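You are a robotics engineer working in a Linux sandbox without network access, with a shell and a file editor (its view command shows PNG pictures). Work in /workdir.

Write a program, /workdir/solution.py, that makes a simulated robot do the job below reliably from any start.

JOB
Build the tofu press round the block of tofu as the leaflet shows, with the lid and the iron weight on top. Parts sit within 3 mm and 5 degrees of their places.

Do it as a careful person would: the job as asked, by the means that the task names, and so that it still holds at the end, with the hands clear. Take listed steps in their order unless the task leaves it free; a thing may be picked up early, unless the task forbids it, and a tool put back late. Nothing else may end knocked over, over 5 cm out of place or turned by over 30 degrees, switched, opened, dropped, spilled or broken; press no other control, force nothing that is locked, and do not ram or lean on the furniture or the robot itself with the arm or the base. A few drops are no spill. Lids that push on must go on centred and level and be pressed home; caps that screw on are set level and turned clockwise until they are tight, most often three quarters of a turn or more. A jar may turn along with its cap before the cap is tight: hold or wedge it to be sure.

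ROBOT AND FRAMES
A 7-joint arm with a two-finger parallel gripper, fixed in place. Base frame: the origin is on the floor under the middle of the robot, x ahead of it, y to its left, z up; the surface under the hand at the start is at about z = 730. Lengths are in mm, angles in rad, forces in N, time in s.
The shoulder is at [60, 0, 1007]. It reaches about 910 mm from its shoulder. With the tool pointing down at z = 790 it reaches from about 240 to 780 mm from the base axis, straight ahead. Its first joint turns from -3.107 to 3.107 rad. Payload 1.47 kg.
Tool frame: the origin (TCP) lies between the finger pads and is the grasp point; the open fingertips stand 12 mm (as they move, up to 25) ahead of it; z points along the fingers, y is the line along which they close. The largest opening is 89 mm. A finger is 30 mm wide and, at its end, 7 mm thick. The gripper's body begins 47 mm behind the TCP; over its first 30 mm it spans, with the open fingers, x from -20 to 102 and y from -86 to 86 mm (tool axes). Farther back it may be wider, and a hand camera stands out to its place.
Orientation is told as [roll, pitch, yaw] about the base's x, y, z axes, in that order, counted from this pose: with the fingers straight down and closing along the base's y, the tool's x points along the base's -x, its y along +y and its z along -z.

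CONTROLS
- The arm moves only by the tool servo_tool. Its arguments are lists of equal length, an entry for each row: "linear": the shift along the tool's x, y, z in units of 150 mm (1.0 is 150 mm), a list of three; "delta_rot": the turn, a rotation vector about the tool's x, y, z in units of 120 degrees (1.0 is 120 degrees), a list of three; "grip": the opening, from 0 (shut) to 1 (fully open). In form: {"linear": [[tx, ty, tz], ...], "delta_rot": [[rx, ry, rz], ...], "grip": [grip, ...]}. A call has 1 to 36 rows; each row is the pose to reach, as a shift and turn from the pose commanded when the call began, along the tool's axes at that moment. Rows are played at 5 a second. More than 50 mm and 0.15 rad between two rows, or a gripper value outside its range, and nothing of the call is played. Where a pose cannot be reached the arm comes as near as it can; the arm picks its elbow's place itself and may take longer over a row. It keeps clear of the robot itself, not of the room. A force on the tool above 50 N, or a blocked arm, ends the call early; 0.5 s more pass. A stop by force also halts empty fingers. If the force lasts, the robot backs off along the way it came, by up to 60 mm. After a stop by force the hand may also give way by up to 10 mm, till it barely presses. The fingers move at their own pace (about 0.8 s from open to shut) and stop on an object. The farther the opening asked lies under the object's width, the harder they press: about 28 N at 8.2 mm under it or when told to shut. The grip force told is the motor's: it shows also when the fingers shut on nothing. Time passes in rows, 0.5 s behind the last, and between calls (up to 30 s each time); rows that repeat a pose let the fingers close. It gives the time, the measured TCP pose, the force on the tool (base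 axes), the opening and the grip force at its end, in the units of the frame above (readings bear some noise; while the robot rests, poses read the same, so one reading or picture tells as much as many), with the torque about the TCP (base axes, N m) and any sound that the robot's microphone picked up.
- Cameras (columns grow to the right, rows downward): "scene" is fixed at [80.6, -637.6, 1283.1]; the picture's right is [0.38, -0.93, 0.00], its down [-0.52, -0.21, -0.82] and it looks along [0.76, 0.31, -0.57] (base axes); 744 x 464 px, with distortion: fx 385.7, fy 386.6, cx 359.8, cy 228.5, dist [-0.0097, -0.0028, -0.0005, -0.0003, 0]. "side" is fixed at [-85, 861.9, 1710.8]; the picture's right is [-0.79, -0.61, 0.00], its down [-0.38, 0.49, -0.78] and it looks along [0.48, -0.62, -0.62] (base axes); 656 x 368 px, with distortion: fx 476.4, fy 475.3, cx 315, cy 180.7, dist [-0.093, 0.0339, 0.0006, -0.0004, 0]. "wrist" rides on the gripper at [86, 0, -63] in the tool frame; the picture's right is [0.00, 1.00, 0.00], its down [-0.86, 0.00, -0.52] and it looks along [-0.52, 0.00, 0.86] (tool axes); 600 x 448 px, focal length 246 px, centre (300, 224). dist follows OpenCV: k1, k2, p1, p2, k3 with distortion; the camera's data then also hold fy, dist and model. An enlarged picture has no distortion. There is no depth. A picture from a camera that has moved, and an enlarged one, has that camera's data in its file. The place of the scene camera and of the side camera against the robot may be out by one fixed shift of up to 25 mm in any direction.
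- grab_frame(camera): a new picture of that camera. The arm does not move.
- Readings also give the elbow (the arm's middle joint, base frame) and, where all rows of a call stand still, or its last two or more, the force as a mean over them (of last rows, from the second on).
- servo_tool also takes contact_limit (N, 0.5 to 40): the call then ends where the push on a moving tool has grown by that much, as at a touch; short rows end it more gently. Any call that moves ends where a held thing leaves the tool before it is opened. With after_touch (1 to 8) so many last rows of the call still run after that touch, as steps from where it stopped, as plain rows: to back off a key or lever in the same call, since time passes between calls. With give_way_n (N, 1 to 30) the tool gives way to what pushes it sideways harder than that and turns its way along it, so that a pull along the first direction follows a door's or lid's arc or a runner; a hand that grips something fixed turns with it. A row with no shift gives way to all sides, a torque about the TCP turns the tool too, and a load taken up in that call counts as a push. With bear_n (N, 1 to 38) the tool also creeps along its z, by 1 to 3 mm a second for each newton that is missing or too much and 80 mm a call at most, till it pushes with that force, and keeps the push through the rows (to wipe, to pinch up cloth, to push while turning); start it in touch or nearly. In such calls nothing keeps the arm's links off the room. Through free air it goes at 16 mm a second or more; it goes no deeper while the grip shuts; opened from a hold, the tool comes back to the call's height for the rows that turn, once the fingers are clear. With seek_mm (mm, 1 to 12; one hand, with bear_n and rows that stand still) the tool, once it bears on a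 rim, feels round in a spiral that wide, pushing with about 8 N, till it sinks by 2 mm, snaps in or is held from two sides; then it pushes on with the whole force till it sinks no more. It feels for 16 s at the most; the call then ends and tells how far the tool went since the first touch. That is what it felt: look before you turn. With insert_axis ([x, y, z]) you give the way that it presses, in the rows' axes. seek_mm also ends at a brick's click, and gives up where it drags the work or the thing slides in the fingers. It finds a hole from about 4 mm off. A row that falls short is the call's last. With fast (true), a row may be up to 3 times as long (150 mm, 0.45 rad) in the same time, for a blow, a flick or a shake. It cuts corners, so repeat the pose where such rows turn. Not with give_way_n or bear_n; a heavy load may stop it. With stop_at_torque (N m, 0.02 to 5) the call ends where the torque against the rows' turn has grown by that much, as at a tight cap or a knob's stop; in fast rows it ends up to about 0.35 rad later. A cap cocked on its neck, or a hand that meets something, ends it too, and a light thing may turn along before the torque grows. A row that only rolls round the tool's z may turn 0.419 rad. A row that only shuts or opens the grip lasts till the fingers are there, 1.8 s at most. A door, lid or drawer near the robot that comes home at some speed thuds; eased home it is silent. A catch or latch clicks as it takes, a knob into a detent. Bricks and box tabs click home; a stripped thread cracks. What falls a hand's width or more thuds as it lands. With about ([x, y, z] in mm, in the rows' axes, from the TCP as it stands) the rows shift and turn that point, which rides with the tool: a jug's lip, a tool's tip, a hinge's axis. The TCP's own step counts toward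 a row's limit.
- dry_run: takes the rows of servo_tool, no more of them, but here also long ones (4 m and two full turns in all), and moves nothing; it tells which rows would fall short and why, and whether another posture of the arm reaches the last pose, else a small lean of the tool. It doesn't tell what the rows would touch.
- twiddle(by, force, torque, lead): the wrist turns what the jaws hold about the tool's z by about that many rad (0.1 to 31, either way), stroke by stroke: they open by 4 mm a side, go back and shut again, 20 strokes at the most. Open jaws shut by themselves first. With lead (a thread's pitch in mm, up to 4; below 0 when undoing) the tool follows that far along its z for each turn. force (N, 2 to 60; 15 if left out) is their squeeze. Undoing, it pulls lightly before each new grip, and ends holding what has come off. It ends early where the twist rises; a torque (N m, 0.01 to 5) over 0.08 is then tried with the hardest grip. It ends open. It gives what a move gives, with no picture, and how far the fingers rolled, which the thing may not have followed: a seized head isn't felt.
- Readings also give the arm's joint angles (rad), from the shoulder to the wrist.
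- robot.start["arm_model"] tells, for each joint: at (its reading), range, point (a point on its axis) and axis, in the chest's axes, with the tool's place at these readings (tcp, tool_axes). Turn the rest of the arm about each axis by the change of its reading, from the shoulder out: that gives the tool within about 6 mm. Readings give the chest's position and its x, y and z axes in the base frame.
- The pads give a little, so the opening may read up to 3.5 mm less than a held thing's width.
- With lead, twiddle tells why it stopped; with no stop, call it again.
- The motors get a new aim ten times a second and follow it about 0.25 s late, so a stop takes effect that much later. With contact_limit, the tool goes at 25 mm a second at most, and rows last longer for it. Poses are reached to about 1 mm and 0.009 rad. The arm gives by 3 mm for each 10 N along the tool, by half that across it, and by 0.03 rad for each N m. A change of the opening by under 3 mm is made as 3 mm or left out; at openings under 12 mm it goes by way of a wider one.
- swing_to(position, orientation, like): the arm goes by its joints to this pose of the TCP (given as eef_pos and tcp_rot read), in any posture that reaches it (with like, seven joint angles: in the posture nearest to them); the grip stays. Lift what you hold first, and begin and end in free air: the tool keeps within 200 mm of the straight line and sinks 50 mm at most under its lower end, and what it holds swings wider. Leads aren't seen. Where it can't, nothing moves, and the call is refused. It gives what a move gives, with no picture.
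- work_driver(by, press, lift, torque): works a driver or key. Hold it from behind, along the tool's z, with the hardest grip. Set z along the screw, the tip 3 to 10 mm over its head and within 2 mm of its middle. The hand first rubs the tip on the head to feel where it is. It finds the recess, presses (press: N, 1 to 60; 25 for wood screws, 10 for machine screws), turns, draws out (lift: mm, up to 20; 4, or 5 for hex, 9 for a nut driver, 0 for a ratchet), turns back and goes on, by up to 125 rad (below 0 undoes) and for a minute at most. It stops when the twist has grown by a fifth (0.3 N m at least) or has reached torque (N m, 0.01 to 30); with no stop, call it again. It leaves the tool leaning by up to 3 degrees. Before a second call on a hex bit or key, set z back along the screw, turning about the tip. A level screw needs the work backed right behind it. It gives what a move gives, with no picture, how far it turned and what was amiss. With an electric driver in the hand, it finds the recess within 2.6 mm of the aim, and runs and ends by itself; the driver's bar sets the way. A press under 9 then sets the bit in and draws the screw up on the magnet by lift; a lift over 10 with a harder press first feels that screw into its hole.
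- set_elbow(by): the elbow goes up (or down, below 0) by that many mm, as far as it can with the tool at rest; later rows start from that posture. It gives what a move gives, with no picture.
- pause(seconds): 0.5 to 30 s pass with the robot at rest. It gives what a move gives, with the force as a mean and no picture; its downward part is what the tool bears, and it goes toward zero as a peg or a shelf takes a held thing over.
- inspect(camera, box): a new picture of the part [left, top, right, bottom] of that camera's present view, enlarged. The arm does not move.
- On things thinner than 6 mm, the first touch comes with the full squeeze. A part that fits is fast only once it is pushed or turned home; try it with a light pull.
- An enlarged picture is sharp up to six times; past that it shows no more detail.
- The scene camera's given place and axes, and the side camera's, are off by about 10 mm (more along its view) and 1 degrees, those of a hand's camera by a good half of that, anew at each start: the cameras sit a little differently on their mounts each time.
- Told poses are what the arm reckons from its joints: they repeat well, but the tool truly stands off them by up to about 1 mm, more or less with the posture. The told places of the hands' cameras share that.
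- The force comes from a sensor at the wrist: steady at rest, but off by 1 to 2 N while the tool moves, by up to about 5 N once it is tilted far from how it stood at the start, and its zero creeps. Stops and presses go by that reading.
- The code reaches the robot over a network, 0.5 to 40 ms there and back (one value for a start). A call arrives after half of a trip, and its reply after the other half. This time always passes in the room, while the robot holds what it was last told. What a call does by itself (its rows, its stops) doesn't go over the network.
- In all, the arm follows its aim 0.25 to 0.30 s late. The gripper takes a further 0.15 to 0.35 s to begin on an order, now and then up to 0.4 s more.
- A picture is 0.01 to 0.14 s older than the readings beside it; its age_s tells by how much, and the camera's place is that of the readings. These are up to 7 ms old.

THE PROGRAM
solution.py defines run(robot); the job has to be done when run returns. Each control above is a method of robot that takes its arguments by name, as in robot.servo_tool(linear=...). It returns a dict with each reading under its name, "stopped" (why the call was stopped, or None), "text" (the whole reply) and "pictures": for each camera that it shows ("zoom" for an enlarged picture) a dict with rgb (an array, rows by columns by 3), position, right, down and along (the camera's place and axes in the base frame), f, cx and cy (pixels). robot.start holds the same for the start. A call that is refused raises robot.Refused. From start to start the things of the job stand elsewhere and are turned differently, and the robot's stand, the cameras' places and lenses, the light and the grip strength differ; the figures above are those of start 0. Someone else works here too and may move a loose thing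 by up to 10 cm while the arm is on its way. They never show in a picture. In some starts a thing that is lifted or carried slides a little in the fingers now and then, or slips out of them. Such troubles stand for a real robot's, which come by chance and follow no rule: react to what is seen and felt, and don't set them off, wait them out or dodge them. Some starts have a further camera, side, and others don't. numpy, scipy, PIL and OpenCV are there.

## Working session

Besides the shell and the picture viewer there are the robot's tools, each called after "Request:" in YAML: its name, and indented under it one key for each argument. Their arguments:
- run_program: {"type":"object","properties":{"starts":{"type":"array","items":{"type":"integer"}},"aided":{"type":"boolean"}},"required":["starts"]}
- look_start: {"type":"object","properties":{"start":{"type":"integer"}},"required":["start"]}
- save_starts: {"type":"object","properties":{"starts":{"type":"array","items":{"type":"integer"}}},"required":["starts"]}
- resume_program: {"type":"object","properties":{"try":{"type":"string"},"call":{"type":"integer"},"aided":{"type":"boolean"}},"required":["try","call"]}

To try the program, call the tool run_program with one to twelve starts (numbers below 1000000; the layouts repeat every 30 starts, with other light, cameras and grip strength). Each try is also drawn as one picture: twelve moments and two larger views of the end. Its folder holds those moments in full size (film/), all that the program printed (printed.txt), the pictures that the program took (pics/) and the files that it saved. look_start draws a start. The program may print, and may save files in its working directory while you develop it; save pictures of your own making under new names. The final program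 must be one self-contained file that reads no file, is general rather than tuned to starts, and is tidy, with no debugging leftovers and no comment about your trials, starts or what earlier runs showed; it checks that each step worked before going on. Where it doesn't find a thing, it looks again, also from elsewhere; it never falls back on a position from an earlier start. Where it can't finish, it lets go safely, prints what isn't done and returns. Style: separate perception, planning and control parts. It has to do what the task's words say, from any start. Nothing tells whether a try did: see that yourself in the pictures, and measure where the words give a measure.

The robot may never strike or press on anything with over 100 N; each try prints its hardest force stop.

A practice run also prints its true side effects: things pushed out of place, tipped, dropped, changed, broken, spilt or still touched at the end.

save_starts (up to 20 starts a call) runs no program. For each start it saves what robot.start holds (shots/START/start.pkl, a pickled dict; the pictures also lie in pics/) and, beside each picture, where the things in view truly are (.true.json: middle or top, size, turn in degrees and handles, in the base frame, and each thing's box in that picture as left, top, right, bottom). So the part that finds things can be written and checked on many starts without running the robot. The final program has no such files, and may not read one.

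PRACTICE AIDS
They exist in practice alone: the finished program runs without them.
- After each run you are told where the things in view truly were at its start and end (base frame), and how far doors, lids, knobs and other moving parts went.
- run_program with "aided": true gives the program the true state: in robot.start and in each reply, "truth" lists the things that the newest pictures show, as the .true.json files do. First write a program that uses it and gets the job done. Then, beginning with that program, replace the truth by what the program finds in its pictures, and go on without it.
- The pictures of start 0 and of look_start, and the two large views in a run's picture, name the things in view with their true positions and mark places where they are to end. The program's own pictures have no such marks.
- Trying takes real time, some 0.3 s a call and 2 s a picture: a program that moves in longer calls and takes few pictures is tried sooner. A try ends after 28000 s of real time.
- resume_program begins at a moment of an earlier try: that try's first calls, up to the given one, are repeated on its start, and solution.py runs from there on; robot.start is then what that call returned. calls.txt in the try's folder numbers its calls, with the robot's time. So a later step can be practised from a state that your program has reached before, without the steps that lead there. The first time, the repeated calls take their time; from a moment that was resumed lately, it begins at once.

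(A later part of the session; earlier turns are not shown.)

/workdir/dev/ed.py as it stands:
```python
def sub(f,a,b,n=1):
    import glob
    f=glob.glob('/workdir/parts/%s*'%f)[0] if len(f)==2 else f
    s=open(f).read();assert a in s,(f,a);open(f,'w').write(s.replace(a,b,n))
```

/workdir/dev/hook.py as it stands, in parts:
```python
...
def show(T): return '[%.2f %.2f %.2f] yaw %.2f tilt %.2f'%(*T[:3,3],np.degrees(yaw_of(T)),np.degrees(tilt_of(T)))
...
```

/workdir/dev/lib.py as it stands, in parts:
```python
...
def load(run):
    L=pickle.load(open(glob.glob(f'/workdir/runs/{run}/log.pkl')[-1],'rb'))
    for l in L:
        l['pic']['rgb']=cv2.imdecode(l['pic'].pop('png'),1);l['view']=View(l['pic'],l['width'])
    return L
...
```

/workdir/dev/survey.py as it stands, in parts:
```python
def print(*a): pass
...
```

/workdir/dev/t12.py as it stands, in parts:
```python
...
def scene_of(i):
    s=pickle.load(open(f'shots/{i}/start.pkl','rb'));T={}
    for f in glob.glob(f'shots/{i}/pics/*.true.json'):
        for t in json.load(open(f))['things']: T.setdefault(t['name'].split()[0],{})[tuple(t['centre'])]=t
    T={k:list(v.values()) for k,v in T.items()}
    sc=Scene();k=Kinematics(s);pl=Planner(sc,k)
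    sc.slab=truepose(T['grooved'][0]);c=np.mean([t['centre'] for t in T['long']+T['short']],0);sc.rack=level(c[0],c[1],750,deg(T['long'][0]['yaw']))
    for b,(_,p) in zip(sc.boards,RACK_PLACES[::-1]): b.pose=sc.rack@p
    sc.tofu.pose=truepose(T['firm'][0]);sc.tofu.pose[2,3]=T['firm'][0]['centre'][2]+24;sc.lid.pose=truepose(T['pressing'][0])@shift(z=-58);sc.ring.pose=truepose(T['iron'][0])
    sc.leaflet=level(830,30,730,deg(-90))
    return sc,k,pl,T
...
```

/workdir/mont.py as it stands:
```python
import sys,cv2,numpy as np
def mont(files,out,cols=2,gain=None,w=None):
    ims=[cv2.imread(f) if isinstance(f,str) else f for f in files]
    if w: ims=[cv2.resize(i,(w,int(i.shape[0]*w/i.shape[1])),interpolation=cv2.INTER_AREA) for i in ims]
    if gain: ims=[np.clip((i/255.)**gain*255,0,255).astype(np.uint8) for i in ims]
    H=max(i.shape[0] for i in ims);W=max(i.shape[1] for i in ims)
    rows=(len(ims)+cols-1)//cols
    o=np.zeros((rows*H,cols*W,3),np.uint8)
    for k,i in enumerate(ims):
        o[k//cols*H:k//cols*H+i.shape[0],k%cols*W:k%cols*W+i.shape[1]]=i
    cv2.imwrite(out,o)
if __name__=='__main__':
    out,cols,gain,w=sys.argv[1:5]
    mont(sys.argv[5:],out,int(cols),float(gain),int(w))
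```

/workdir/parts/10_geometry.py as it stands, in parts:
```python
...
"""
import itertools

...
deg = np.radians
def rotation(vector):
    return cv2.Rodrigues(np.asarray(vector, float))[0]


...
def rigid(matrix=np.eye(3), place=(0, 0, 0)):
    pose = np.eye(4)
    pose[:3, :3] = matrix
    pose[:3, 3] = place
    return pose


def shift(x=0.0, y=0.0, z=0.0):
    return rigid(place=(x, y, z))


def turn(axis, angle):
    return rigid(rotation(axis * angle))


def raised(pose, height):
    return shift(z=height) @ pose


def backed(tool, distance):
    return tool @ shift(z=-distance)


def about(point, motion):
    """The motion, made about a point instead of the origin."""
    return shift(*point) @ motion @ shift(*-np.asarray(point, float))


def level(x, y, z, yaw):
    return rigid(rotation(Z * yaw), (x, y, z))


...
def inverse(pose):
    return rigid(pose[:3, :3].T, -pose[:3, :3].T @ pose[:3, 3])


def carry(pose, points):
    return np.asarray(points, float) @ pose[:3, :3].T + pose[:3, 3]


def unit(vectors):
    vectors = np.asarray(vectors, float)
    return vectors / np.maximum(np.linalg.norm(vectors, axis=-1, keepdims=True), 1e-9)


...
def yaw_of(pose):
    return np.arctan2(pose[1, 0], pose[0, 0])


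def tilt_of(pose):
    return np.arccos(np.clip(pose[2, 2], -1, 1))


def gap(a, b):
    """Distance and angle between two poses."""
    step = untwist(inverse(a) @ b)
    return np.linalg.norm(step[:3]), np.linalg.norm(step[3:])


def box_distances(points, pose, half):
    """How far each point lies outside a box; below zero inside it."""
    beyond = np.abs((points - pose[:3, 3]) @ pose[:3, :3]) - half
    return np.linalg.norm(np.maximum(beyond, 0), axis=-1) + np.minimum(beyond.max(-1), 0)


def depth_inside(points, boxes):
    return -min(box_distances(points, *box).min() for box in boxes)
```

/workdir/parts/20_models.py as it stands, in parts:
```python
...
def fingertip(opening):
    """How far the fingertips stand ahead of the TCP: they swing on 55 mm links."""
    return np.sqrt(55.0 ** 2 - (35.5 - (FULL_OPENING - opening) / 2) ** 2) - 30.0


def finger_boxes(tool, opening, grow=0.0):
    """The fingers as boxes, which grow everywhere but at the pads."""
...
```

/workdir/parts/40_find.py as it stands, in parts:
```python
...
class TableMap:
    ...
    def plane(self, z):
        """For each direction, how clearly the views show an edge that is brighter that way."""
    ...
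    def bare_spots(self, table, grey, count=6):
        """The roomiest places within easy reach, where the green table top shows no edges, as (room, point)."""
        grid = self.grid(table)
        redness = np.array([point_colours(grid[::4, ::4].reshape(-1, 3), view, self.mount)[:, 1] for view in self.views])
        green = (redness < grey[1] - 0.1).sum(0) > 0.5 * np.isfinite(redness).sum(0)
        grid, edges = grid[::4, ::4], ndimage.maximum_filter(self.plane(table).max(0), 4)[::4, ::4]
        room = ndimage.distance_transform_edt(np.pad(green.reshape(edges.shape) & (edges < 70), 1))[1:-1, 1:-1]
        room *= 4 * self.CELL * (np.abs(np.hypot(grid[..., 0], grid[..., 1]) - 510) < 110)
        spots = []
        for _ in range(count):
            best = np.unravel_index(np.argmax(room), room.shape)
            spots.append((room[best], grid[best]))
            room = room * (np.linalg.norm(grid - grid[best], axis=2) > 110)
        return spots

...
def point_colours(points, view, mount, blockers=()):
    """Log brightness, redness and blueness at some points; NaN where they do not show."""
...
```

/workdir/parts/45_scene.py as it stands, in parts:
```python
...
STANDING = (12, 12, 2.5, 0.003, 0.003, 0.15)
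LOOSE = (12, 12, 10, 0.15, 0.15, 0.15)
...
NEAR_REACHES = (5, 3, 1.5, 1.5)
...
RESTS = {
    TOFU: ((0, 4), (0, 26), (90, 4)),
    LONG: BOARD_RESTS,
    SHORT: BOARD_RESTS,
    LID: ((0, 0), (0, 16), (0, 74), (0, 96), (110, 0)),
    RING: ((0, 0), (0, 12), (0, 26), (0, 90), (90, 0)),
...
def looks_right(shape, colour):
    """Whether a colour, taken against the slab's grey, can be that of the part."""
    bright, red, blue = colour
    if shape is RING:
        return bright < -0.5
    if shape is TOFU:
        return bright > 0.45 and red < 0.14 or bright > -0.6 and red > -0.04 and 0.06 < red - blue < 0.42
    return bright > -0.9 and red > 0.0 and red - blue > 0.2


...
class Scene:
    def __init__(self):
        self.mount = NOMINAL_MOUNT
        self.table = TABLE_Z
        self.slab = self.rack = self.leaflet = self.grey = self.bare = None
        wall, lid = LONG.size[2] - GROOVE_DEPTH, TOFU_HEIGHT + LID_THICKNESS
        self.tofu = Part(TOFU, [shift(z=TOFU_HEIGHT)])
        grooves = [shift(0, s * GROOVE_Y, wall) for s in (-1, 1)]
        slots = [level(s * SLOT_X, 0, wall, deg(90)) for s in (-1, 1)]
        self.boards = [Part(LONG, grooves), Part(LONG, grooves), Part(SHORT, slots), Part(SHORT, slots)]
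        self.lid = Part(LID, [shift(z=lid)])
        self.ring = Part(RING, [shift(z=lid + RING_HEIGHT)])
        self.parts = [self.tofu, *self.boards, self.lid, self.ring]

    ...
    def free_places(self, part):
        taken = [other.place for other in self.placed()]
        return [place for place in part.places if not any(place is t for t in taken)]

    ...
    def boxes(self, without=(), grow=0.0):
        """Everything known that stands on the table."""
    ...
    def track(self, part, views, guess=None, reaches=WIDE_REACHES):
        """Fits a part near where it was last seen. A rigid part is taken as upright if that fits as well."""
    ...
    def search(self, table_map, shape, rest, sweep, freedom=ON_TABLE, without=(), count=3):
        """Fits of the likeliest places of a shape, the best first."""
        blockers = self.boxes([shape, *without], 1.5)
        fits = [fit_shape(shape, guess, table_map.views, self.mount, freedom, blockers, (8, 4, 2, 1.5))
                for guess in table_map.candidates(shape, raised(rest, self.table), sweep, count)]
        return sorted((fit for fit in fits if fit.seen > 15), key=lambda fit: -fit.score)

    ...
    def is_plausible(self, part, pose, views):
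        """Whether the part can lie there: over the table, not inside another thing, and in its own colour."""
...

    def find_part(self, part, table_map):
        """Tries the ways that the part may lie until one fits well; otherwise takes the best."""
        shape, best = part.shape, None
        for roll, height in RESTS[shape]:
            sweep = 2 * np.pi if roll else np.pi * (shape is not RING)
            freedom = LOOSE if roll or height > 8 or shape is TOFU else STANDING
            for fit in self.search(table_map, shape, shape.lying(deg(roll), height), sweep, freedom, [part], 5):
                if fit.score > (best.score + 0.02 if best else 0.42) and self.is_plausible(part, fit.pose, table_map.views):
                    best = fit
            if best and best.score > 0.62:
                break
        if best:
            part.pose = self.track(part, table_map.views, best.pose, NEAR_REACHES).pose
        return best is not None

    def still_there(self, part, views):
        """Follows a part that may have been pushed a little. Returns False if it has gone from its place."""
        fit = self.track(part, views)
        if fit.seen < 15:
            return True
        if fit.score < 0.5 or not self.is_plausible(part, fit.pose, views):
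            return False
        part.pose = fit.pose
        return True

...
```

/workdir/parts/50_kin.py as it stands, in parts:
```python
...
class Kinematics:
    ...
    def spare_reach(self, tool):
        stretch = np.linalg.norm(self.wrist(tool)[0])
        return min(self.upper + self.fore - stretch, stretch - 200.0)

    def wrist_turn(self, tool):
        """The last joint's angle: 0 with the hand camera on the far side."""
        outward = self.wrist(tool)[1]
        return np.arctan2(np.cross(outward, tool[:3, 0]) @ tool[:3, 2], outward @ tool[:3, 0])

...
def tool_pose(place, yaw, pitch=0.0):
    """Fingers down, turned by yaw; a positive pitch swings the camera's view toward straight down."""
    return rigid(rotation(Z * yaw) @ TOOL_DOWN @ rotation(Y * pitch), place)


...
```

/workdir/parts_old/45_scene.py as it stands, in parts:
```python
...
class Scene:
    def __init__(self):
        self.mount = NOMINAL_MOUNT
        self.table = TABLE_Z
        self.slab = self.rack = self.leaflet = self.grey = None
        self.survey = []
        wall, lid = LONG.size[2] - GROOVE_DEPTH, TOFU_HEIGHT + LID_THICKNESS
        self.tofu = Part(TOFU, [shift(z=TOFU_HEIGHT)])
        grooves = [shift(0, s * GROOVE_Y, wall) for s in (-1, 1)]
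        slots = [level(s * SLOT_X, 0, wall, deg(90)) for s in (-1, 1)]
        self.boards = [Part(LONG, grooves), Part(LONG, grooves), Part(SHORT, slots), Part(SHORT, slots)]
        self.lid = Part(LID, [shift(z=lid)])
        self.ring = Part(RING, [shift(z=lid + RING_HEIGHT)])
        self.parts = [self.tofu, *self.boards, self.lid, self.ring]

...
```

View /workdir/pics/sf.png

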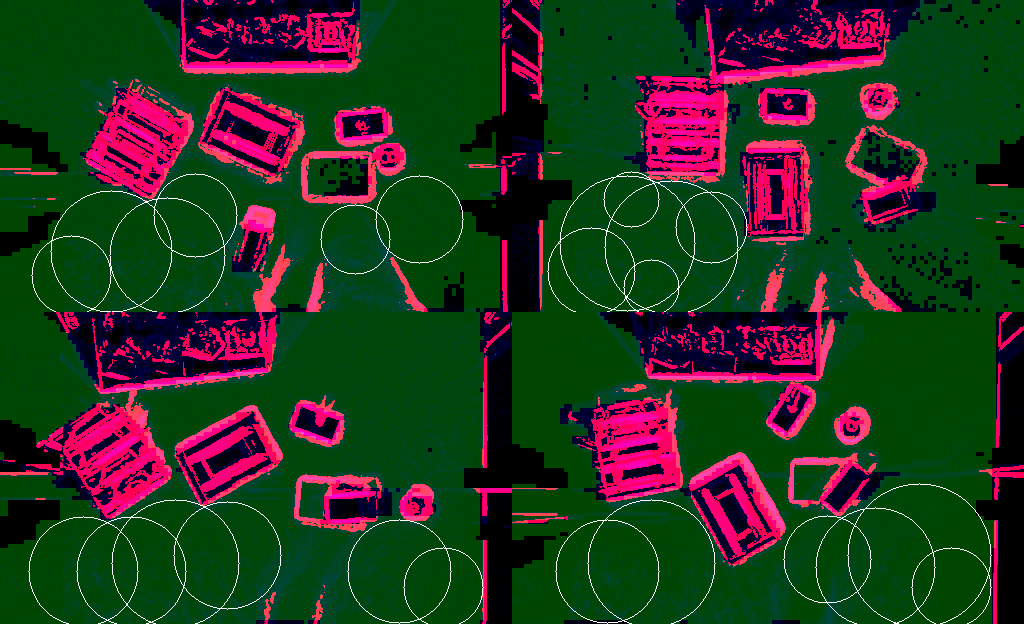

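```bash
cd /workdir; python3 - <<'E'
exec(open('dev/ed.py').read())
sub('40','''        green = (redness < grey[1] - 0.1).sum(0) > 0.5 * np.isfinite(redness).sum(0)
        grid, edges = grid[::4, ::4], ndimage.maximum_filter(self.plane(table).max(0), 4)[::4, ::4]
        room = ndimage.distance_transform_edt(np.pad(green.reshape(edges.shape) & (edges < 70), 1))[1:-1, 1:-1]
''','''        green = (redness < grey[1] - 0.08).sum(0) > 0.5 * np.isfinite(redness).sum(0)
        green = ndimage.median_filter(green.reshape(grid.shape[:2]), 3)
        edges = ndimage.maximum_filter(self.plane(table).max(0), 4)[::4, ::4] > 70
        room = ndimage.distance_transform_edt(np.pad(green & ~edges, 1))[1:-1, 1:-1]
''')
sub('40','''        grid = self.grid(table)
        redness = np.array([point_colours(grid[::4, ::4].reshape(-1, 3)''','''        grid = self.grid(table)[::4, ::4]
        redness = np.array([point_colours(grid.reshape(-1, 3)''')
sub('45','''    return bright > -0.9 and red > 0.0 and red - blue > 0.2
''','''    if shape is LID:
        return bright > -0.9 and red > 0.0 and red - blue > 0.12
    return bright > -0.9 and red > -0.08
''')
sub('45','self.grey = self.bare = None','self.grey = None\n        self.spots = []')
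s=open('parts/45_scene.py').read()
a=s.index('    def find_part');b=s.index('    def still_there')
s=s[:a]+'''    def find_part(self, part, table_map):
        """Tries the ways that the part may lie and takes the best fit; a good upright one ends the search."""
        shape, views, best = part.shape, table_map.views, None
        least = 0.52 if shape in BOARDS else 0.42
        for roll, height in RESTS[shape]:
            sweep = 2 * np.pi if roll else np.pi * (shape is not RING)
            freedom = LOOSE if roll or height > 8 or shape is TOFU else STANDING
            for fit in self.search(table_map, shape, shape.lying(deg(roll), height), sweep, freedom, [part], 6):
                if fit.score > (best.score + 0.02 if best else least) and self.is_plausible(part, fit.pose, views):
                    best = fit
            if best and best.score > least + 0.1 and tilt_of(best.pose) < deg(10):
                break
        if best is None:
            return False
        flips = (0, np.pi) if shape in BOARDS else (0,)
        guesses = [best.pose @ about(-Z * shape.size[2] / 2, turn(X, flip)) for flip in flips]
        part.pose = max((self.track(part, views, guess, NEAR_REACHES) for guess in guesses), key=lambda f: f.score).pose
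        return True

'''+s[b:]
open('parts/45_scene.py','w').write(s)
E
cat > parts/55_grips.py <<'E'
# =============================================================================
# Planning: the ways to hold each part
# =============================================================================

TWO_WAYS, ALL_ROUND = deg([0, 180]), deg(np.arange(0, 360, 15))
PAD = np.array([(x, 0, z) for x in np.linspace(-15, 15, 31) for z in np.linspace(-36, 0, 37)])
FLAT_DEPTH = 7.3


class Handling:
    """How a kind of part is gripped from above and put in.

    width: across the grip. opening: on the way in. top, depth: the fingers reach
    that deep under that height. offsets, spins: the grips to choose from.
    hovers: the heights over its place at which it is lined up. push: the force that seats it.
    """

    def __init__(self, width, opening, top, depth, offsets, spins, hovers, push):
        self.width, self.opening, self.top, self.depth = width, opening, top, depth
        self.offsets, self.spins, self.hovers, self.push = offsets, spins, hovers, push


HANDLING = {
    TOFU: Handling(56, FULL_OPENING, 0, 38, (0, -8, 8), TWO_WAYS, (45, 12), 2.0),
    LONG: Handling(9, 36, 0, 18, (0, -15, 15, -30, 30), TWO_WAYS, (70, 14), 10.0),
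    SHORT: Handling(9, 36, 0, 18, (0,), TWO_WAYS, (80, 41), 10.0),
    LID: Handling(18, 50, PEG_HEIGHT, 38, (0,), ALL_ROUND, (60, 30), 2.0),
    RING: Handling(56, FULL_OPENING, 0, 23, (0,), ALL_ROUND, (68,), 3.0),
}


class Grip:
    """A way to hold a part.

    pose: the tool in the part's frame. width: between the pads. opening, parting: on
    the way in and out. settle: how the part moves as the fingers shut on it.
    shallow: only the fingertips hold it.
    """

    def __init__(self, shape, pose, width, opening, parting, cost, settle=np.eye(4), shallow=False):
        self.shape, self.pose, self.cost, self.settle, self.shallow = shape, pose, cost, settle, shallow
        self.width, self.opening, self.parting = width, opening, parting
        self.play = 0.03 if shallow else 0.02 if shape is TOFU else 0.005

    def tool(self, part):
        return part.pose @ self.settle @ self.pose

    def squared(self, pose):
        """The nearest tool pose in the part's frame at which both pads lie flat on it."""
        across = unit(pose[:3, 1] * (1, 1, 0)) if self.shape in (LID, RING) else self.pose[:3, 1]
        slip = self.pose[:3, 3] @ self.pose[:3, 1] - pose[:3, 3] @ across
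        return rigid(rotation(np.cross(pose[:3, 1], across)) @ pose[:3, :3], pose[:3, 3] + slip * across)


def pinch(width, depth, backward, pitch):
    """The tool over a face at z = 0 that its fingers pass by `depth`, and the x of the pad's points below the face."""
    pose = tool_pose(NONE, np.pi * backward, deg(pitch))
    pad = carry(pose, PAD + Z * fingertip(width))
    drop = -depth - pad[:, 2].min()
    return raised(pose, drop), pad[pad[:, 2] + drop < 0, 0]


def pitch_cost(pitch):
    return 0.4 * abs(pitch) - 0.3 * min(pitch, 0)


def top_grips(shape):
    """Grips from above, with which a part can go into its place. The fingers may tip a board toward them."""
    handling = HANDLING[shape]
    leans = (0, -3, 3, -5, 5, -7, 7, -10, 10) if shape in BOARDS else (0,)
    for pitch in range(-10, 56, 5):
        pose, bite = pinch(handling.width, handling.depth + 2 * abs(np.sin(deg(pitch))), False, pitch)
        for offset, spin, lean in itertools.product(handling.offsets, handling.spins, leans):
            tipped = about((0, -np.sign(lean) * THICKNESS / 2, -shape.size[2]), turn(X, deg(lean)))
            yield Grip(shape, level(offset, 0, handling.top, spin) @ shift(-bite.mean()) @ pose, handling.width,
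                       handling.opening, handling.width + 12,
                       pitch_cost(pitch) + 0.25 * abs(offset) + 2.0 * abs(lean), tipped)


def flat_grips(board):
    """Grips on a board that lies on a face: across its height, or across the tab between a slot and its end.

    A board held by a tab can be turned upright.
    """
    length, _, height = board.size
    tab = length / 2 - board.slot_x - SLOT_WIDTH / 2
    outward = Z if board.slots_up else -Z
    for side, backward, pitch in itertools.product((-1, 1), (False, True), range(-25, 61, 5)):
        normal = Y * side
        face = rigid(np.c_[np.cross(Z, normal), Z, normal], normal * THICKNESS / 2 - Z * height / 2)
        pose, bite = pinch(height, FLAT_DEPTH, backward, pitch)
        for offset in (0, -20, 20):
            yield Grip(board, face @ shift(offset - bite.mean()) @ pose, height, FULL_OPENING, FULL_OPENING,
                       pitch_cost(pitch) + 0.25 * abs(offset), shallow=True)
        pose, bite = pinch(tab, FLAT_DEPTH, backward, pitch)
        for end in (-1, 1):
            place = normal * THICKNESS / 2 + X * end * (length - tab) / 2 - Z * SLOT_DEPTH
            face = rigid(np.c_[outward, np.cross(normal, outward), normal], place)
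            start = max(2.5, 14 - np.ptp(bite) / 2) if board.slots_up else 2.5
            yield Grip(board, face @ shift(start - bite.min()) @ pose, tab, tab + 2.8, tab + 2.8,
                       15 + 0.1 * abs(pitch) - 0.3 * min(pitch, 0), shallow=True)


def dragging_grips(shape):
    """Grips on the near end of the tofu, at a slant if need be: the fingers turn it as they shut."""
    handling = HANDLING[shape]
    for pitch, offset, slant in itertools.product(range(30, 61, 5), (20, 30, 40), range(-25, 26, 5)):
        pose, bite = pinch(handling.width, 32, False, pitch)
        for spin in TWO_WAYS:
            end = turn(Z, spin) @ shift(offset)
            yield Grip(shape, end @ shift(-bite.mean()) @ pose, handling.width, handling.opening, FULL_OPENING,
                       0.2 * pitch + 0.1 * offset + 0.5 * abs(slant), about(end[:3, 3], turn(Z, deg(slant))))
E
cat > parts/60_plan.py <<'E'
# =============================================================================
# Planning: clearance, routes and the choice of a grip
# =============================================================================

INSERT, REST, DRAG = "insert", "rest", "drag"


def box_points(low, high, spacing):
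    """Points on the faces of a box."""
    axes = [np.linspace(a, b, int(np.ceil((b - a) / spacing)) + 1) for a, b in zip(low, high)]
    grid = np.stack(np.meshgrid(*axes), -1).reshape(-1, 3)
    return grid[np.any(np.isclose(grid, low) | np.isclose(grid, high), axis=1)]


def solid_points(boxes, spacing):
    return np.vstack([carry(pose, box_points(-half, half, spacing)) for pose, half in boxes])


HAND_BODY = np.vstack([box_points((-20, -86, -77), (20, 86, -47), 18), box_points((20, -45, -90), (105, 45, -47), 18),
                       box_points((-55, -60, -170), (60, 60, -77), 25), box_points((-50, -50, -300), (50, 50, -170), 35)])


@functools.lru_cache(maxsize=64)
def hand_points(opening):
    return np.vstack([solid_points(finger_boxes(np.eye(4), opening), 8), HAND_BODY])


def clearance(points, boxes, table):
    """The least distance of the points from the boxes and the table; below zero where they collide."""
    least = points[:, 2].min() - table
    low, high = points.min(0), points.max(0)
    for pose, half in boxes:
        if np.linalg.norm(np.clip(pose[:3, 3], low, high) - pose[:3, 3]) - np.linalg.norm(half) < least:
            least = min(least, box_distances(points, pose, half).min())
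    return least


def cheapest(options, further_cost, bound=np.inf):
    """The (cost, choice) pair that is cheapest once its further cost, which takes time to work out, is added."""
    best = bound, None
    for cost, choice in sorted(options, key=lambda option: option[0]):
        if cost >= best[0]:
            break
        cost += further_cost(choice)
        if cost < best[0]:
            best = cost, choice
    return best


class Planner:
    def __init__(self, scene, kinematics):
        self.scene, self.kinematics = scene, kinematics

    def room(self, points, poses, without=()):
        cloud = np.vstack([carry(pose, points) for pose in poses])
        return clearance(cloud, self.scene.boxes(without), self.scene.table)

    # ---- routes

    def pulled_in(self, tool, margin=8.0):
        """The pose, moved toward the robot as far as its reach calls for."""
        inward = unit((self.kinematics.shoulder - tool[:3, 3]) * (1, 1, 0))
        for distance in range(0, 300, 2):
            pose = shift(*inward * distance) @ tool
            if self.kinematics.spare_reach(pose) >= margin:
                return pose
        return tool

    def rise(self, tool, height, step=12.0):
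        """A path straight up, which bends toward the robot only where its reach ends."""
        heights = np.linspace(0, height, int(height / step) + 2)[1:]
        return [self.pulled_in(raised(tool, h), 2.5) for h in heights]

    def route(self, start, end, opening, part=None, step=30.0):
        """A path for the hand, and the part that it holds, that is within reach and keeps clear; or None."""
        points, held = hand_points(opening), np.eye(4)
        if part is not None:
            held = inverse(start) @ part.pose
            points = np.vstack([points, solid_points(part.shape.boxes(held), 15)])
        needed = min(15.0, *(self.room(points, [pose], [part]) - 2 for pose in (start, end)))
        reach = min(3.0, *(self.kinematics.spare_reach(pose) - 0.5 for pose in (start, end)))
        best = 12.0, None
        for rise, radius in ((None, None), (0, None), (0, 620), (40, 620), (40, 520), (100, 520), (180, 450)):
            stops = [start, end]
            if rise is not None:
                top = max(start[2, 3], end[2, 3]) + rise
                middle = [self.pulled_in(self.at_radius(raised(p, top - p[2, 3]), radius)) for p in stops]
                stops = [start, *middle, end]
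            path = [pose for a, b in zip(stops, stops[1:]) if gap(a, b)[0] > 1 or b is end
                    for pose in self.kinematics.path(a, b, step, held)]
            short = max(0, reach - min(map(self.kinematics.spare_reach, path)))
            short += 100 * max(0, max(abs(self.kinematics.wrist_turn(p)) for p in path[1:]) - 2.95)
            short += max(0, needed - min(self.room(points, path[i:i + 3], [part]) for i in range(0, len(path), 3)))
            if short < best[0]:
                best = short, path
            if short == 0:
                break
        return best[1]

    @staticmethod
    def at_radius(tool, radius):
        distance = np.hypot(*tool[:2, 3])
        if radius is None or distance <= radius:
            return tool
        return shift(*tool[:2, 3] * (radius / distance - 1)) @ tool

    # ---- what a pose costs

    def reach_cost(self, tools):
        """The cost of a set of tool poses to the arm; infinite if one is out of its reach."""
        spare = min(map(self.kinematics.spare_reach, tools))
        wrist = max(abs(self.kinematics.wrist_turn(tool)) for tool in tools)
        if spare < 3 or wrist > MAX_WRIST_TURN or max(tool[2, 2] for tool in tools) > -np.cos(deg(63)):
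            return np.inf
        return 0.6 * max(0, 18 - spare) + 8 * max(0, wrist - 2.0) + 0.5 * wrist

    def room_cost(self, tools, opening, part):
        """The cost of how near the hand comes to anything but the part; infinite if it collides."""
        room = self.room(hand_points(opening), tools, [part])
        return np.inf if room < 1.0 else 0.8 * max(0, 15 - room) + 3 * max(0, 4 - room)

    def pick_cost(self, part, grip):
        tool = grip.tool(part)
        if depth_inside(carry(tool, hand_points(grip.opening)), part.shape.boxes(part.pose)) > -1.0:
            return np.inf
        return self.room_cost([tool, raised(tool, 18), backed(tool, 25), backed(tool, 55)], grip.opening, part)

    # ---- where a held part can go: each gives the least cost, and the choice or None

    def goal(self, place, spin):
        return self.scene.slab @ place @ turn(Z, spin)

    def best_place(self, part, grip, grasp):
        """A free place in the press, and which way round the part goes in."""
        def tools(choice):
            tool = self.goal(*choice) @ grasp
            return [tool, raised(tool, HANDLING[part.shape].hovers[0] + 10), backed(tool, 30)]

        spins = ALL_ROUND if part.shape is RING else TWO_WAYS
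        options = [(self.reach_cost(tools(choice)) + 8 - 0.01 * np.hypot(*self.goal(*choice)[:2, 3]), choice)
                   for choice in itertools.product(self.scene.free_places(part), spins)]
        return cheapest(options, lambda choice: self.room_cost(tools(choice), grip.parting, part))

    def best_rest(self, part, grip, grasp):
        """A pose on a bare spot of the table: upright, or else flat with the board's top toward the robot."""
        shape, options = part.shape, []
        radius = np.hypot(*shape.size[::2]) / 2
        for roll in (0, 90, -90) if shape in BOARDS else (0,):
            lying = shape.lying(deg(roll), self.scene.table)
            if (lying @ grasp)[2, 2] > -np.cos(deg(63)):
                continue
            for (room, spot), yaw in itertools.product(self.scene.spots, ALL_ROUND[::2]):
                rest = level(*spot[:2], 0, yaw) @ lying
                tool = rest @ grasp
                cost = self.reach_cost([tool, raised(tool, 90)]) + max(0, radius + 30 - room)
                cost += 2 * abs(self.kinematics.wrist_turn(tool))
                if roll:
                    cost += 80 + 20 * (1 + rest[:2, 2] @ unit(spot[:2]))
                if room > radius - 10:
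                    options.append((cost, rest))

        def further_cost(rest):
            room = clearance(solid_points(shape.boxes(rest), 15), self.scene.boxes([part]), -np.inf)
            return np.inf if room < 15 else max(0, 50 - room) + self.room_cost([rest @ grasp], grip.parting, part)

        return cheapest(options, further_cost)

    def best_drag(self, part, grip, grasp):
        """A path on which the tofu slides nearer and turns its end to the robot."""
        start = part.pose @ grip.settle
        inward = unit((self.kinematics.shoulder - start[:3, 3]) * (1, 1, 0))
        outline, options = solid_points(part.shape.boxes(np.eye(4)), 15), []
        for distance, heading, yaw in itertools.product((30, 70, 120), deg([0, -35, 35]), deg([0, -20, 20, -40, 40])):
            end = shift(*rotation(Z * heading) @ inward * distance) @ start @ turn(Z, yaw)
            cost = 0.3 * (130 - distance * np.cos(heading)) + 25 * abs(end[:3, 1] @ inward)
            options.append((cost, self.kinematics.path(start @ grasp, end @ grasp, 8, inverse(grasp))))

        def further_cost(path):
            cloud = np.vstack([carry(tool @ inverse(grasp), outline) for tool in path[1::3]])
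            if clearance(cloud, self.scene.boxes([part]), -np.inf) < 10:
                return np.inf
            return self.reach_cost(path[2:]) + self.room_cost(path[::3], grip.parting, part)

        return cheapest(options, further_cost)

    # ---- the choice of a grip

    def plan(self, part):
        """The cost, grip and purpose of the best next move of a part; the grip is None if there is none."""
        shape = part.shape
        ways = [(0, INSERT, top_grips, self.best_place), (50, REST, top_grips, self.best_rest)]
        if shape in BOARDS:
            ways.append((60, REST, flat_grips, self.best_rest))
        if shape is TOFU:
            ways.append((90, DRAG, dragging_grips, self.best_drag))
        best = np.inf, None, None
        for detour, purpose, grips, onward in ways:
            def further_cost(grip):
                cost = self.pick_cost(part, grip)
                return cost + onward(part, grip, grip.pose)[0] if cost < np.inf else cost

            if detour < best[0]:
                options = [(detour + grip.cost + self.reach_cost([grip.tool(part), raised(grip.tool(part), 15)]), grip)
                           for grip in grips(shape)]
                cost, grip = cheapest(options, further_cost, best[0])
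                if grip is not None:
                    best = cost, grip, purpose
        return best
E
sed -i 's/^import itertools/import functools\nimport itertools/' parts/10_geometry.py
cat > dev/t9.py <<'E'
exec(open('/workdir/dev/t12.py').read().split("if __name__")[0])
def desc(p,c,g,pur,k):
    if g is None: return ' %s NONE |'%p.name[:5]
    t=g.tool(p);return ' %s %s c%.0f t%.0f w%.0f s%.0f r%.0f|'%(p.name[:5],pur[0],c,np.degrees(np.arccos(-t[2,2])),g.width,np.degrees(gap(np.eye(4),g.settle)[1]),k.spare_reach(t))
SPOTS=[(150,np.array([370.,330,730])),(120,np.array([380.,-360,730])),(110,np.array([400.,200,730]))]
def solve(sc,pl,k,p):
    o=''
    for _ in range(5):
        c,g,pur=pl.plan(p);o+=desc(p,c,g,pur,k)
        if g is None: p.place=sc.free_places(p)[0];p.pose=pl.goal(p.place,0);return o
        if pur==INSERT: p.place,spin=pl.best_place(p,g,g.pose)[1];p.pose=pl.goal(p.place,spin);return o
        if pur==REST: p.pose=pl.best_rest(p,g,g.pose)[1]
        else: p.pose=pl.best_drag(p,g,g.pose)[1][-1]@inverse(g.pose)
    return o+'LOOP'
if __name__=='__main__':
  for i in range(20):
    sc,k,pl,T=scene_of(i);sc.spots=SPOTS;t0=time.time()
    print(i,''.join(solve(sc,pl,k,p) for p in [sc.tofu,sc.boards[1],sc.boards[0],sc.boards[3],sc.boards[2],sc.lid,sc.ring]),round(time.time()-t0,1))
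E
sed -i 's/RACK_PLACES\[::-1\]/RACK_PLACES/' dev/t12.py; python3 dev/t9.py
```

```text
0  tofu i c4 t0 w56 s0 r53| long  i c11 t0 w9 s0 r55| long  i c12 t0 w9 s0 r26| short i c11 t0 w9 s0 r106| short i c11 t0 w9 s0 r82| lid i c2 t0 w18 s0 r53| ring  i c6 t0 w56 s0 r99| 9.5
1  tofu i c6 t0 w56 s0 r114| long  i c13 t0 w9 s0 r77| long  i c14 t0 w9 s0 r26| short i c13 t0 w9 s0 r178| short i c14 t0 w9 s0 r128| lid i c5 t0 w18 s0 r16| ring  i c8 t0 w56 s0 r100| 14.5
2  tofu i c5 t0 w56 s0 r92| long  i c13 t0 w9 s0 r69| long  i c13 t0 w9 s0 r26| short i c13 t0 w9 s0 r152| short i c14 t0 w9 s0 r112| lid i c5 t5 w18 s0 r35| ring  i c8 t0 w56 s0 r67| 12.7
3  tofu i c5 t0 w56 s0 r38| long  i c13 t0 w9 s0 r95| long  i c13 t0 w9 s0 r59| short i c13 t0 w9 s0 r160| short i c14 t0 w9 s0 r129| lid i c22 t45 w18 s0 r17| ring  i c8 t0 w56 s0 r63| 14.1
4  tofu i c5 t0 w56 s0 r44| long  i c12 t0 w9 s0 r122| long  i c13 t0 w9 s0 r73| short i c12 t0 w9 s0 r219| short i c12 t0 w9 s0 r171| lid i c2 t0 w18 s0 r32| ring  i c11 t10 w56 s0 r26| 7.6
5  tofu i c44 t50 w56 s0 r3| long  i c14 t0 w9 s0 r56| long  i c17 t5 w9 s0 r27| short i c14 t0 w9 s0 r135| short i c14 t0 w9 s0 r97| lid i c5 t0 w18 s0 r27| ring  i c9 t0 w56 s0 r178| 14.7
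6  tofu i c5 t0 w56 s0 r206| long  i c13 t0 w9 s0 r53| long  i c19 t3 w9 s3 r21| short i c13 t0 w9 s0 r149| short i c14 t0 w9 s0 r102| lid i c4 t0 w18 s0 r52| ring  i c10 t5 w56 s0 r18| 7.8
7  tofu i c6 t0 w56 s0 r69| long  i c13 t0 w9 s0 r164| long  i c14 t0 w9 s0 r114| short i c13 t0 w9 s0 r185| short i c13 t0 w9 s0 r215| lid i c3 t0 w18 s0 r59| ring  i c18 t25 w56 s0 r26| 6.2
8  tofu i c3 t0 w56 s0 r172| long  i c11 t0 w9 s0 r117| long  i c11 t0 w9 s0 r72| short i c11 t0 w9 s0 r203| short i c12 t0 w9 s0 r161| lid i c2 t0 w18 s0 r164| ring  i c6 t0 w56 s0 r33| 10.0
9  tofu i c5 t0 w56 s0 r112| long  i c13 t0 w9 s0 r150| long  i c13 t0 w9 s0 r103| short i c12 t0 w9 s0 r207| short i c12 t0 w9 s0 r197| lid i c3 t0 w18 s0 r55| ring  i c7 t0 w56 s0 r25| 11.3
10  tofu i c5 t0 w56 s0 r29| long  i c13 t0 w9 s0 r134| long  i c13 t0 w9 s0 r103| short i c12 t0 w9 s0 r188| short i c12 t0 w9 s0 r163| lid i c3 t0 w18 s0 r48| ring  i c8 t0 w56 s0 r17| 9.4
11  tofu i c5 t0 w56 s0 r223| long  i c12 t0 w9 s0 r31| long  i c27 t7 w9 s7 r20| short i c12 t0 w9 s0 r136| short i c12 t0 w9 s0 r84| lid i c2 t0 w18 s0 r56| ring  i c6 t0 w56 s0 r136| 10.9
12  tofu i c4 t0 w56 s0 r196| long  i c11 t0 w9 s0 r46| long  i c21 t5 w9 s5 r24| short i c11 t0 w9 s0 r149| short i c13 t0 w9 s0 r98| lid i c4 t5 w18 s0 r35| ring  i c6 t0 w56 s0 r18| 8.7
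13  tofu i c5 t0 w56 s0 r218| long  i c12 t0 w9 s0 r96| long  i c13 t0 w9 s0 r62| short i c12 t0 w9 s0 r158| short i c12 t0 w9 s0 r129| lid i c3 t0 w18 s0 r28| ring  i c11 t10 w56 s0 r18| 5.8
14  tofu i c5 t0 w56 s0 r202| long  i c13 t0 w9 s0 r21| long  i c31 t9 w9 s7 r17| short i c13 t0 w9 s0 r118| short i c14 t0 w9 s0 r70| lid i c4 t0 w18 s0 r33| ring  i c8 t0 w56 s0 r55| 15.3
15  tofu i c4 t0 w56 s0 r146| long  i c11 t0 w9 s0 r147| long  i c12 t0 w9 s0 r99| short i c11 t0 w9 s0 r206| short i c12 t0 w9 s0 r196| lid i c6 t10 w18 s0 r28| ring  i c6 t0 w56 s0 r70| 11.9
16  tofu i c5 t0 w56 s0 r150| long  i c13 t0 w9 s0 r51| long  i c19 t3 w9 s3 r19| short i c13 t0 w9 s0 r147| short i c14 t0 w9 s0 r100| lid i c3 t0 w18 s0 r40| ring  i c8 t0 w56 s0 r89| 15.7
17  tofu i c5 t0 w56 s0 r83| long  i c13 t0 w9 s0 r35| long  i c18 t10 w9 s0 r28| short i c13 t0 w9 s0 r104| short i c14 t0 w9 s0 r72| lid i c4 t0 w18 s0 r24| ring  i c24 t35 w56 s0 r20| 6.3
18  tofu NONE | long  i c12 t0 w9 s0 r125| long  i c12 t0 w9 s0 r77| short i c12 t0 w9 s0 r221| short i c13 t0 w9 s0 r174| lid i c2 t0 w18 s0 r38| ring  i c6 t0 w56 s0 r169| 11.8
19  tofu i c5 t0 w56 s0 r143| long  i c12 t0 w9 s0 r99| long  i c12 t0 w9 s0 r71| short i c12 t0 w9 s0 r145| short i c13 t0 w9 s0 r124| lid i c6 t10 w18 s0 r22| ring  i c7 t0 w56 s0 r72| 12.2
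```

```bash
cd /workdir; cat > dev/t18.py <<'E'
exec(open('/workdir/dev/t9.py').read().split("if __name__")[0])
sc,k,pl,T=scene_of(18);p=sc.tofu;print(show(p.pose))
R=[]
for g in dragging_grips(TOFU):
    t=g.tool(p);s=k.spare_reach(t)
    if s>-5: R.append((s,np.degrees(np.arccos(-t[2,2])),np.degrees(yaw_of(g.settle)),g.pose[0,3],np.degrees(k.wrist_turn(t)),pl.reach_cost([t,raised(t,15)]),-depth_inside(carry(t,hand_points(g.opening)),TOFU.boxes(p.pose)),pl.room(hand_points(88.8),[t,backed(t,55)],[p])))
print(np.array(sorted(R,reverse=True))[:25].round(1))
E
python3 dev/t18.py
```

```text
Traceback (most recent call last):
  File "/workdir/dev/t18.py", line 1, in <module>
    exec(open('/workdir/dev/t9.py').read().split("if __name__")[0])
    ~~~~^^^^^^^^^^^^^^^^^^^^^^^^^^^^^^^^^^^^^^^^^^^^^^^^^^^^^^^^^^^
  File "<string>", line 1
    exec(open('/workdir/dev/t12.py').read().split("
                                                  ^
SyntaxError: unterminated string literal (detected at line 1)
```

```bash
cd /workdir; sed -i '1s/.*/exec(open("\/workdir\/dev\/t9.py").read().rsplit("if __name__",1)[0])/' dev/t18.py; python3 dev/t18.py
```

```text
[853.00 -229.00 778.00] yaw -86.00 tilt 0.00
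[[ 19.7  60.   25.  -43.8  83.6   0.7   6.3 -21.7]
 [ 18.5  60.   25.  -33.8  83.2   0.7   6.3 -22. ]
 [ 17.6  55.   25.  -43.6  78.8   1.    6.  -21.8]
 [ 17.   60.   25.  -23.8  82.7   1.3   4.3 -21.9]
 [ 16.2  55.   25.  -33.6  78.2   1.8   6.  -22. ]
 [ 14.7  55.   25.  -23.6  77.6   2.7   4.2 -21.9]
 [ 14.   50.   25.  -43.3  74.2   3.    5.7 -22. ]
 [ 12.6  50.   25.  -33.3  73.5   3.9   5.7 -21.8]
 [ 11.   50.   25.  -23.3  72.9   4.9   4.2 -21.9]
 [  9.2  45.   25.  -43.1  69.9   5.9   5.5 -22. ]
 [  7.6  45.   25.  -33.1  69.2   6.8   5.5 -21.8]
 [  6.3  60.   20.  -43.8  86.5   7.8   8.9 -21.8]
 [  5.9  45.   25.  -23.1  68.5   7.9   4.2 -21.8]
 [  5.2  60.   20.  -33.8  86.    8.4   8.9 -21.9]
 [  4.8  55.   20.  -43.6  82.2   8.7   8.6 -22. ]
 [  4.   60.   20.  -23.8  85.6   9.1   6.4 -21.8]
 [  3.6  55.   20.  -33.6  81.7   9.4   8.6 -21.9]
 [  3.   40.   25.  -42.8  66.    9.6   5.3 -22. ]
 [  2.3  55.   20.  -23.6  81.2   inf   6.4 -21.8]
 [  2.   50.   20.  -43.3  78.2   inf   8.4 -21.9]
 [  1.3  40.   25.  -32.8  65.3   inf   5.3 -21.8]
 [  0.7  50.   20.  -33.3  77.6   inf   8.4 -21.9]
 [ -0.5  40.   25.  -22.8  64.6   inf   4.2 -21.7]
 [ -0.7  50.   20.  -23.3  77.    inf   6.4 -21.6]
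 [ -2.1  45.   20.  -43.1  74.3   inf   8.2 -22. ]]
```

```bash
cd /workdir; python3 - <<'E'
import cv2,glob
from mont import mont
ims=[]
for i in (18,5):
    for c in('scene','side'):
        f=glob.glob(f'shots/{i}/pics/*{c}.png')
        if f: ims.append(cv2.resize(cv2.imread(f[0]),(600,374)))
mont(ims,'pics/sf.png',2)
E
ls runs/005_start18; ls shots/18/pics; python3 -c "
import json,glob
print(json.load(open(glob.glob('/workdir/shots/18/pics/*scene.true.json')[0])).keys())"
```

```text
calls.txt
film
film.png
log.pkl
pics
printed.txt
solution.py
000_scene.json
000_scene.png
000_scene.true.json
000_side.json
000_side.png
000_side.true.json
000_wrist.json
000_wrist.png
000_wrist.true.json
dict_keys(['time_s', 'things'])
```

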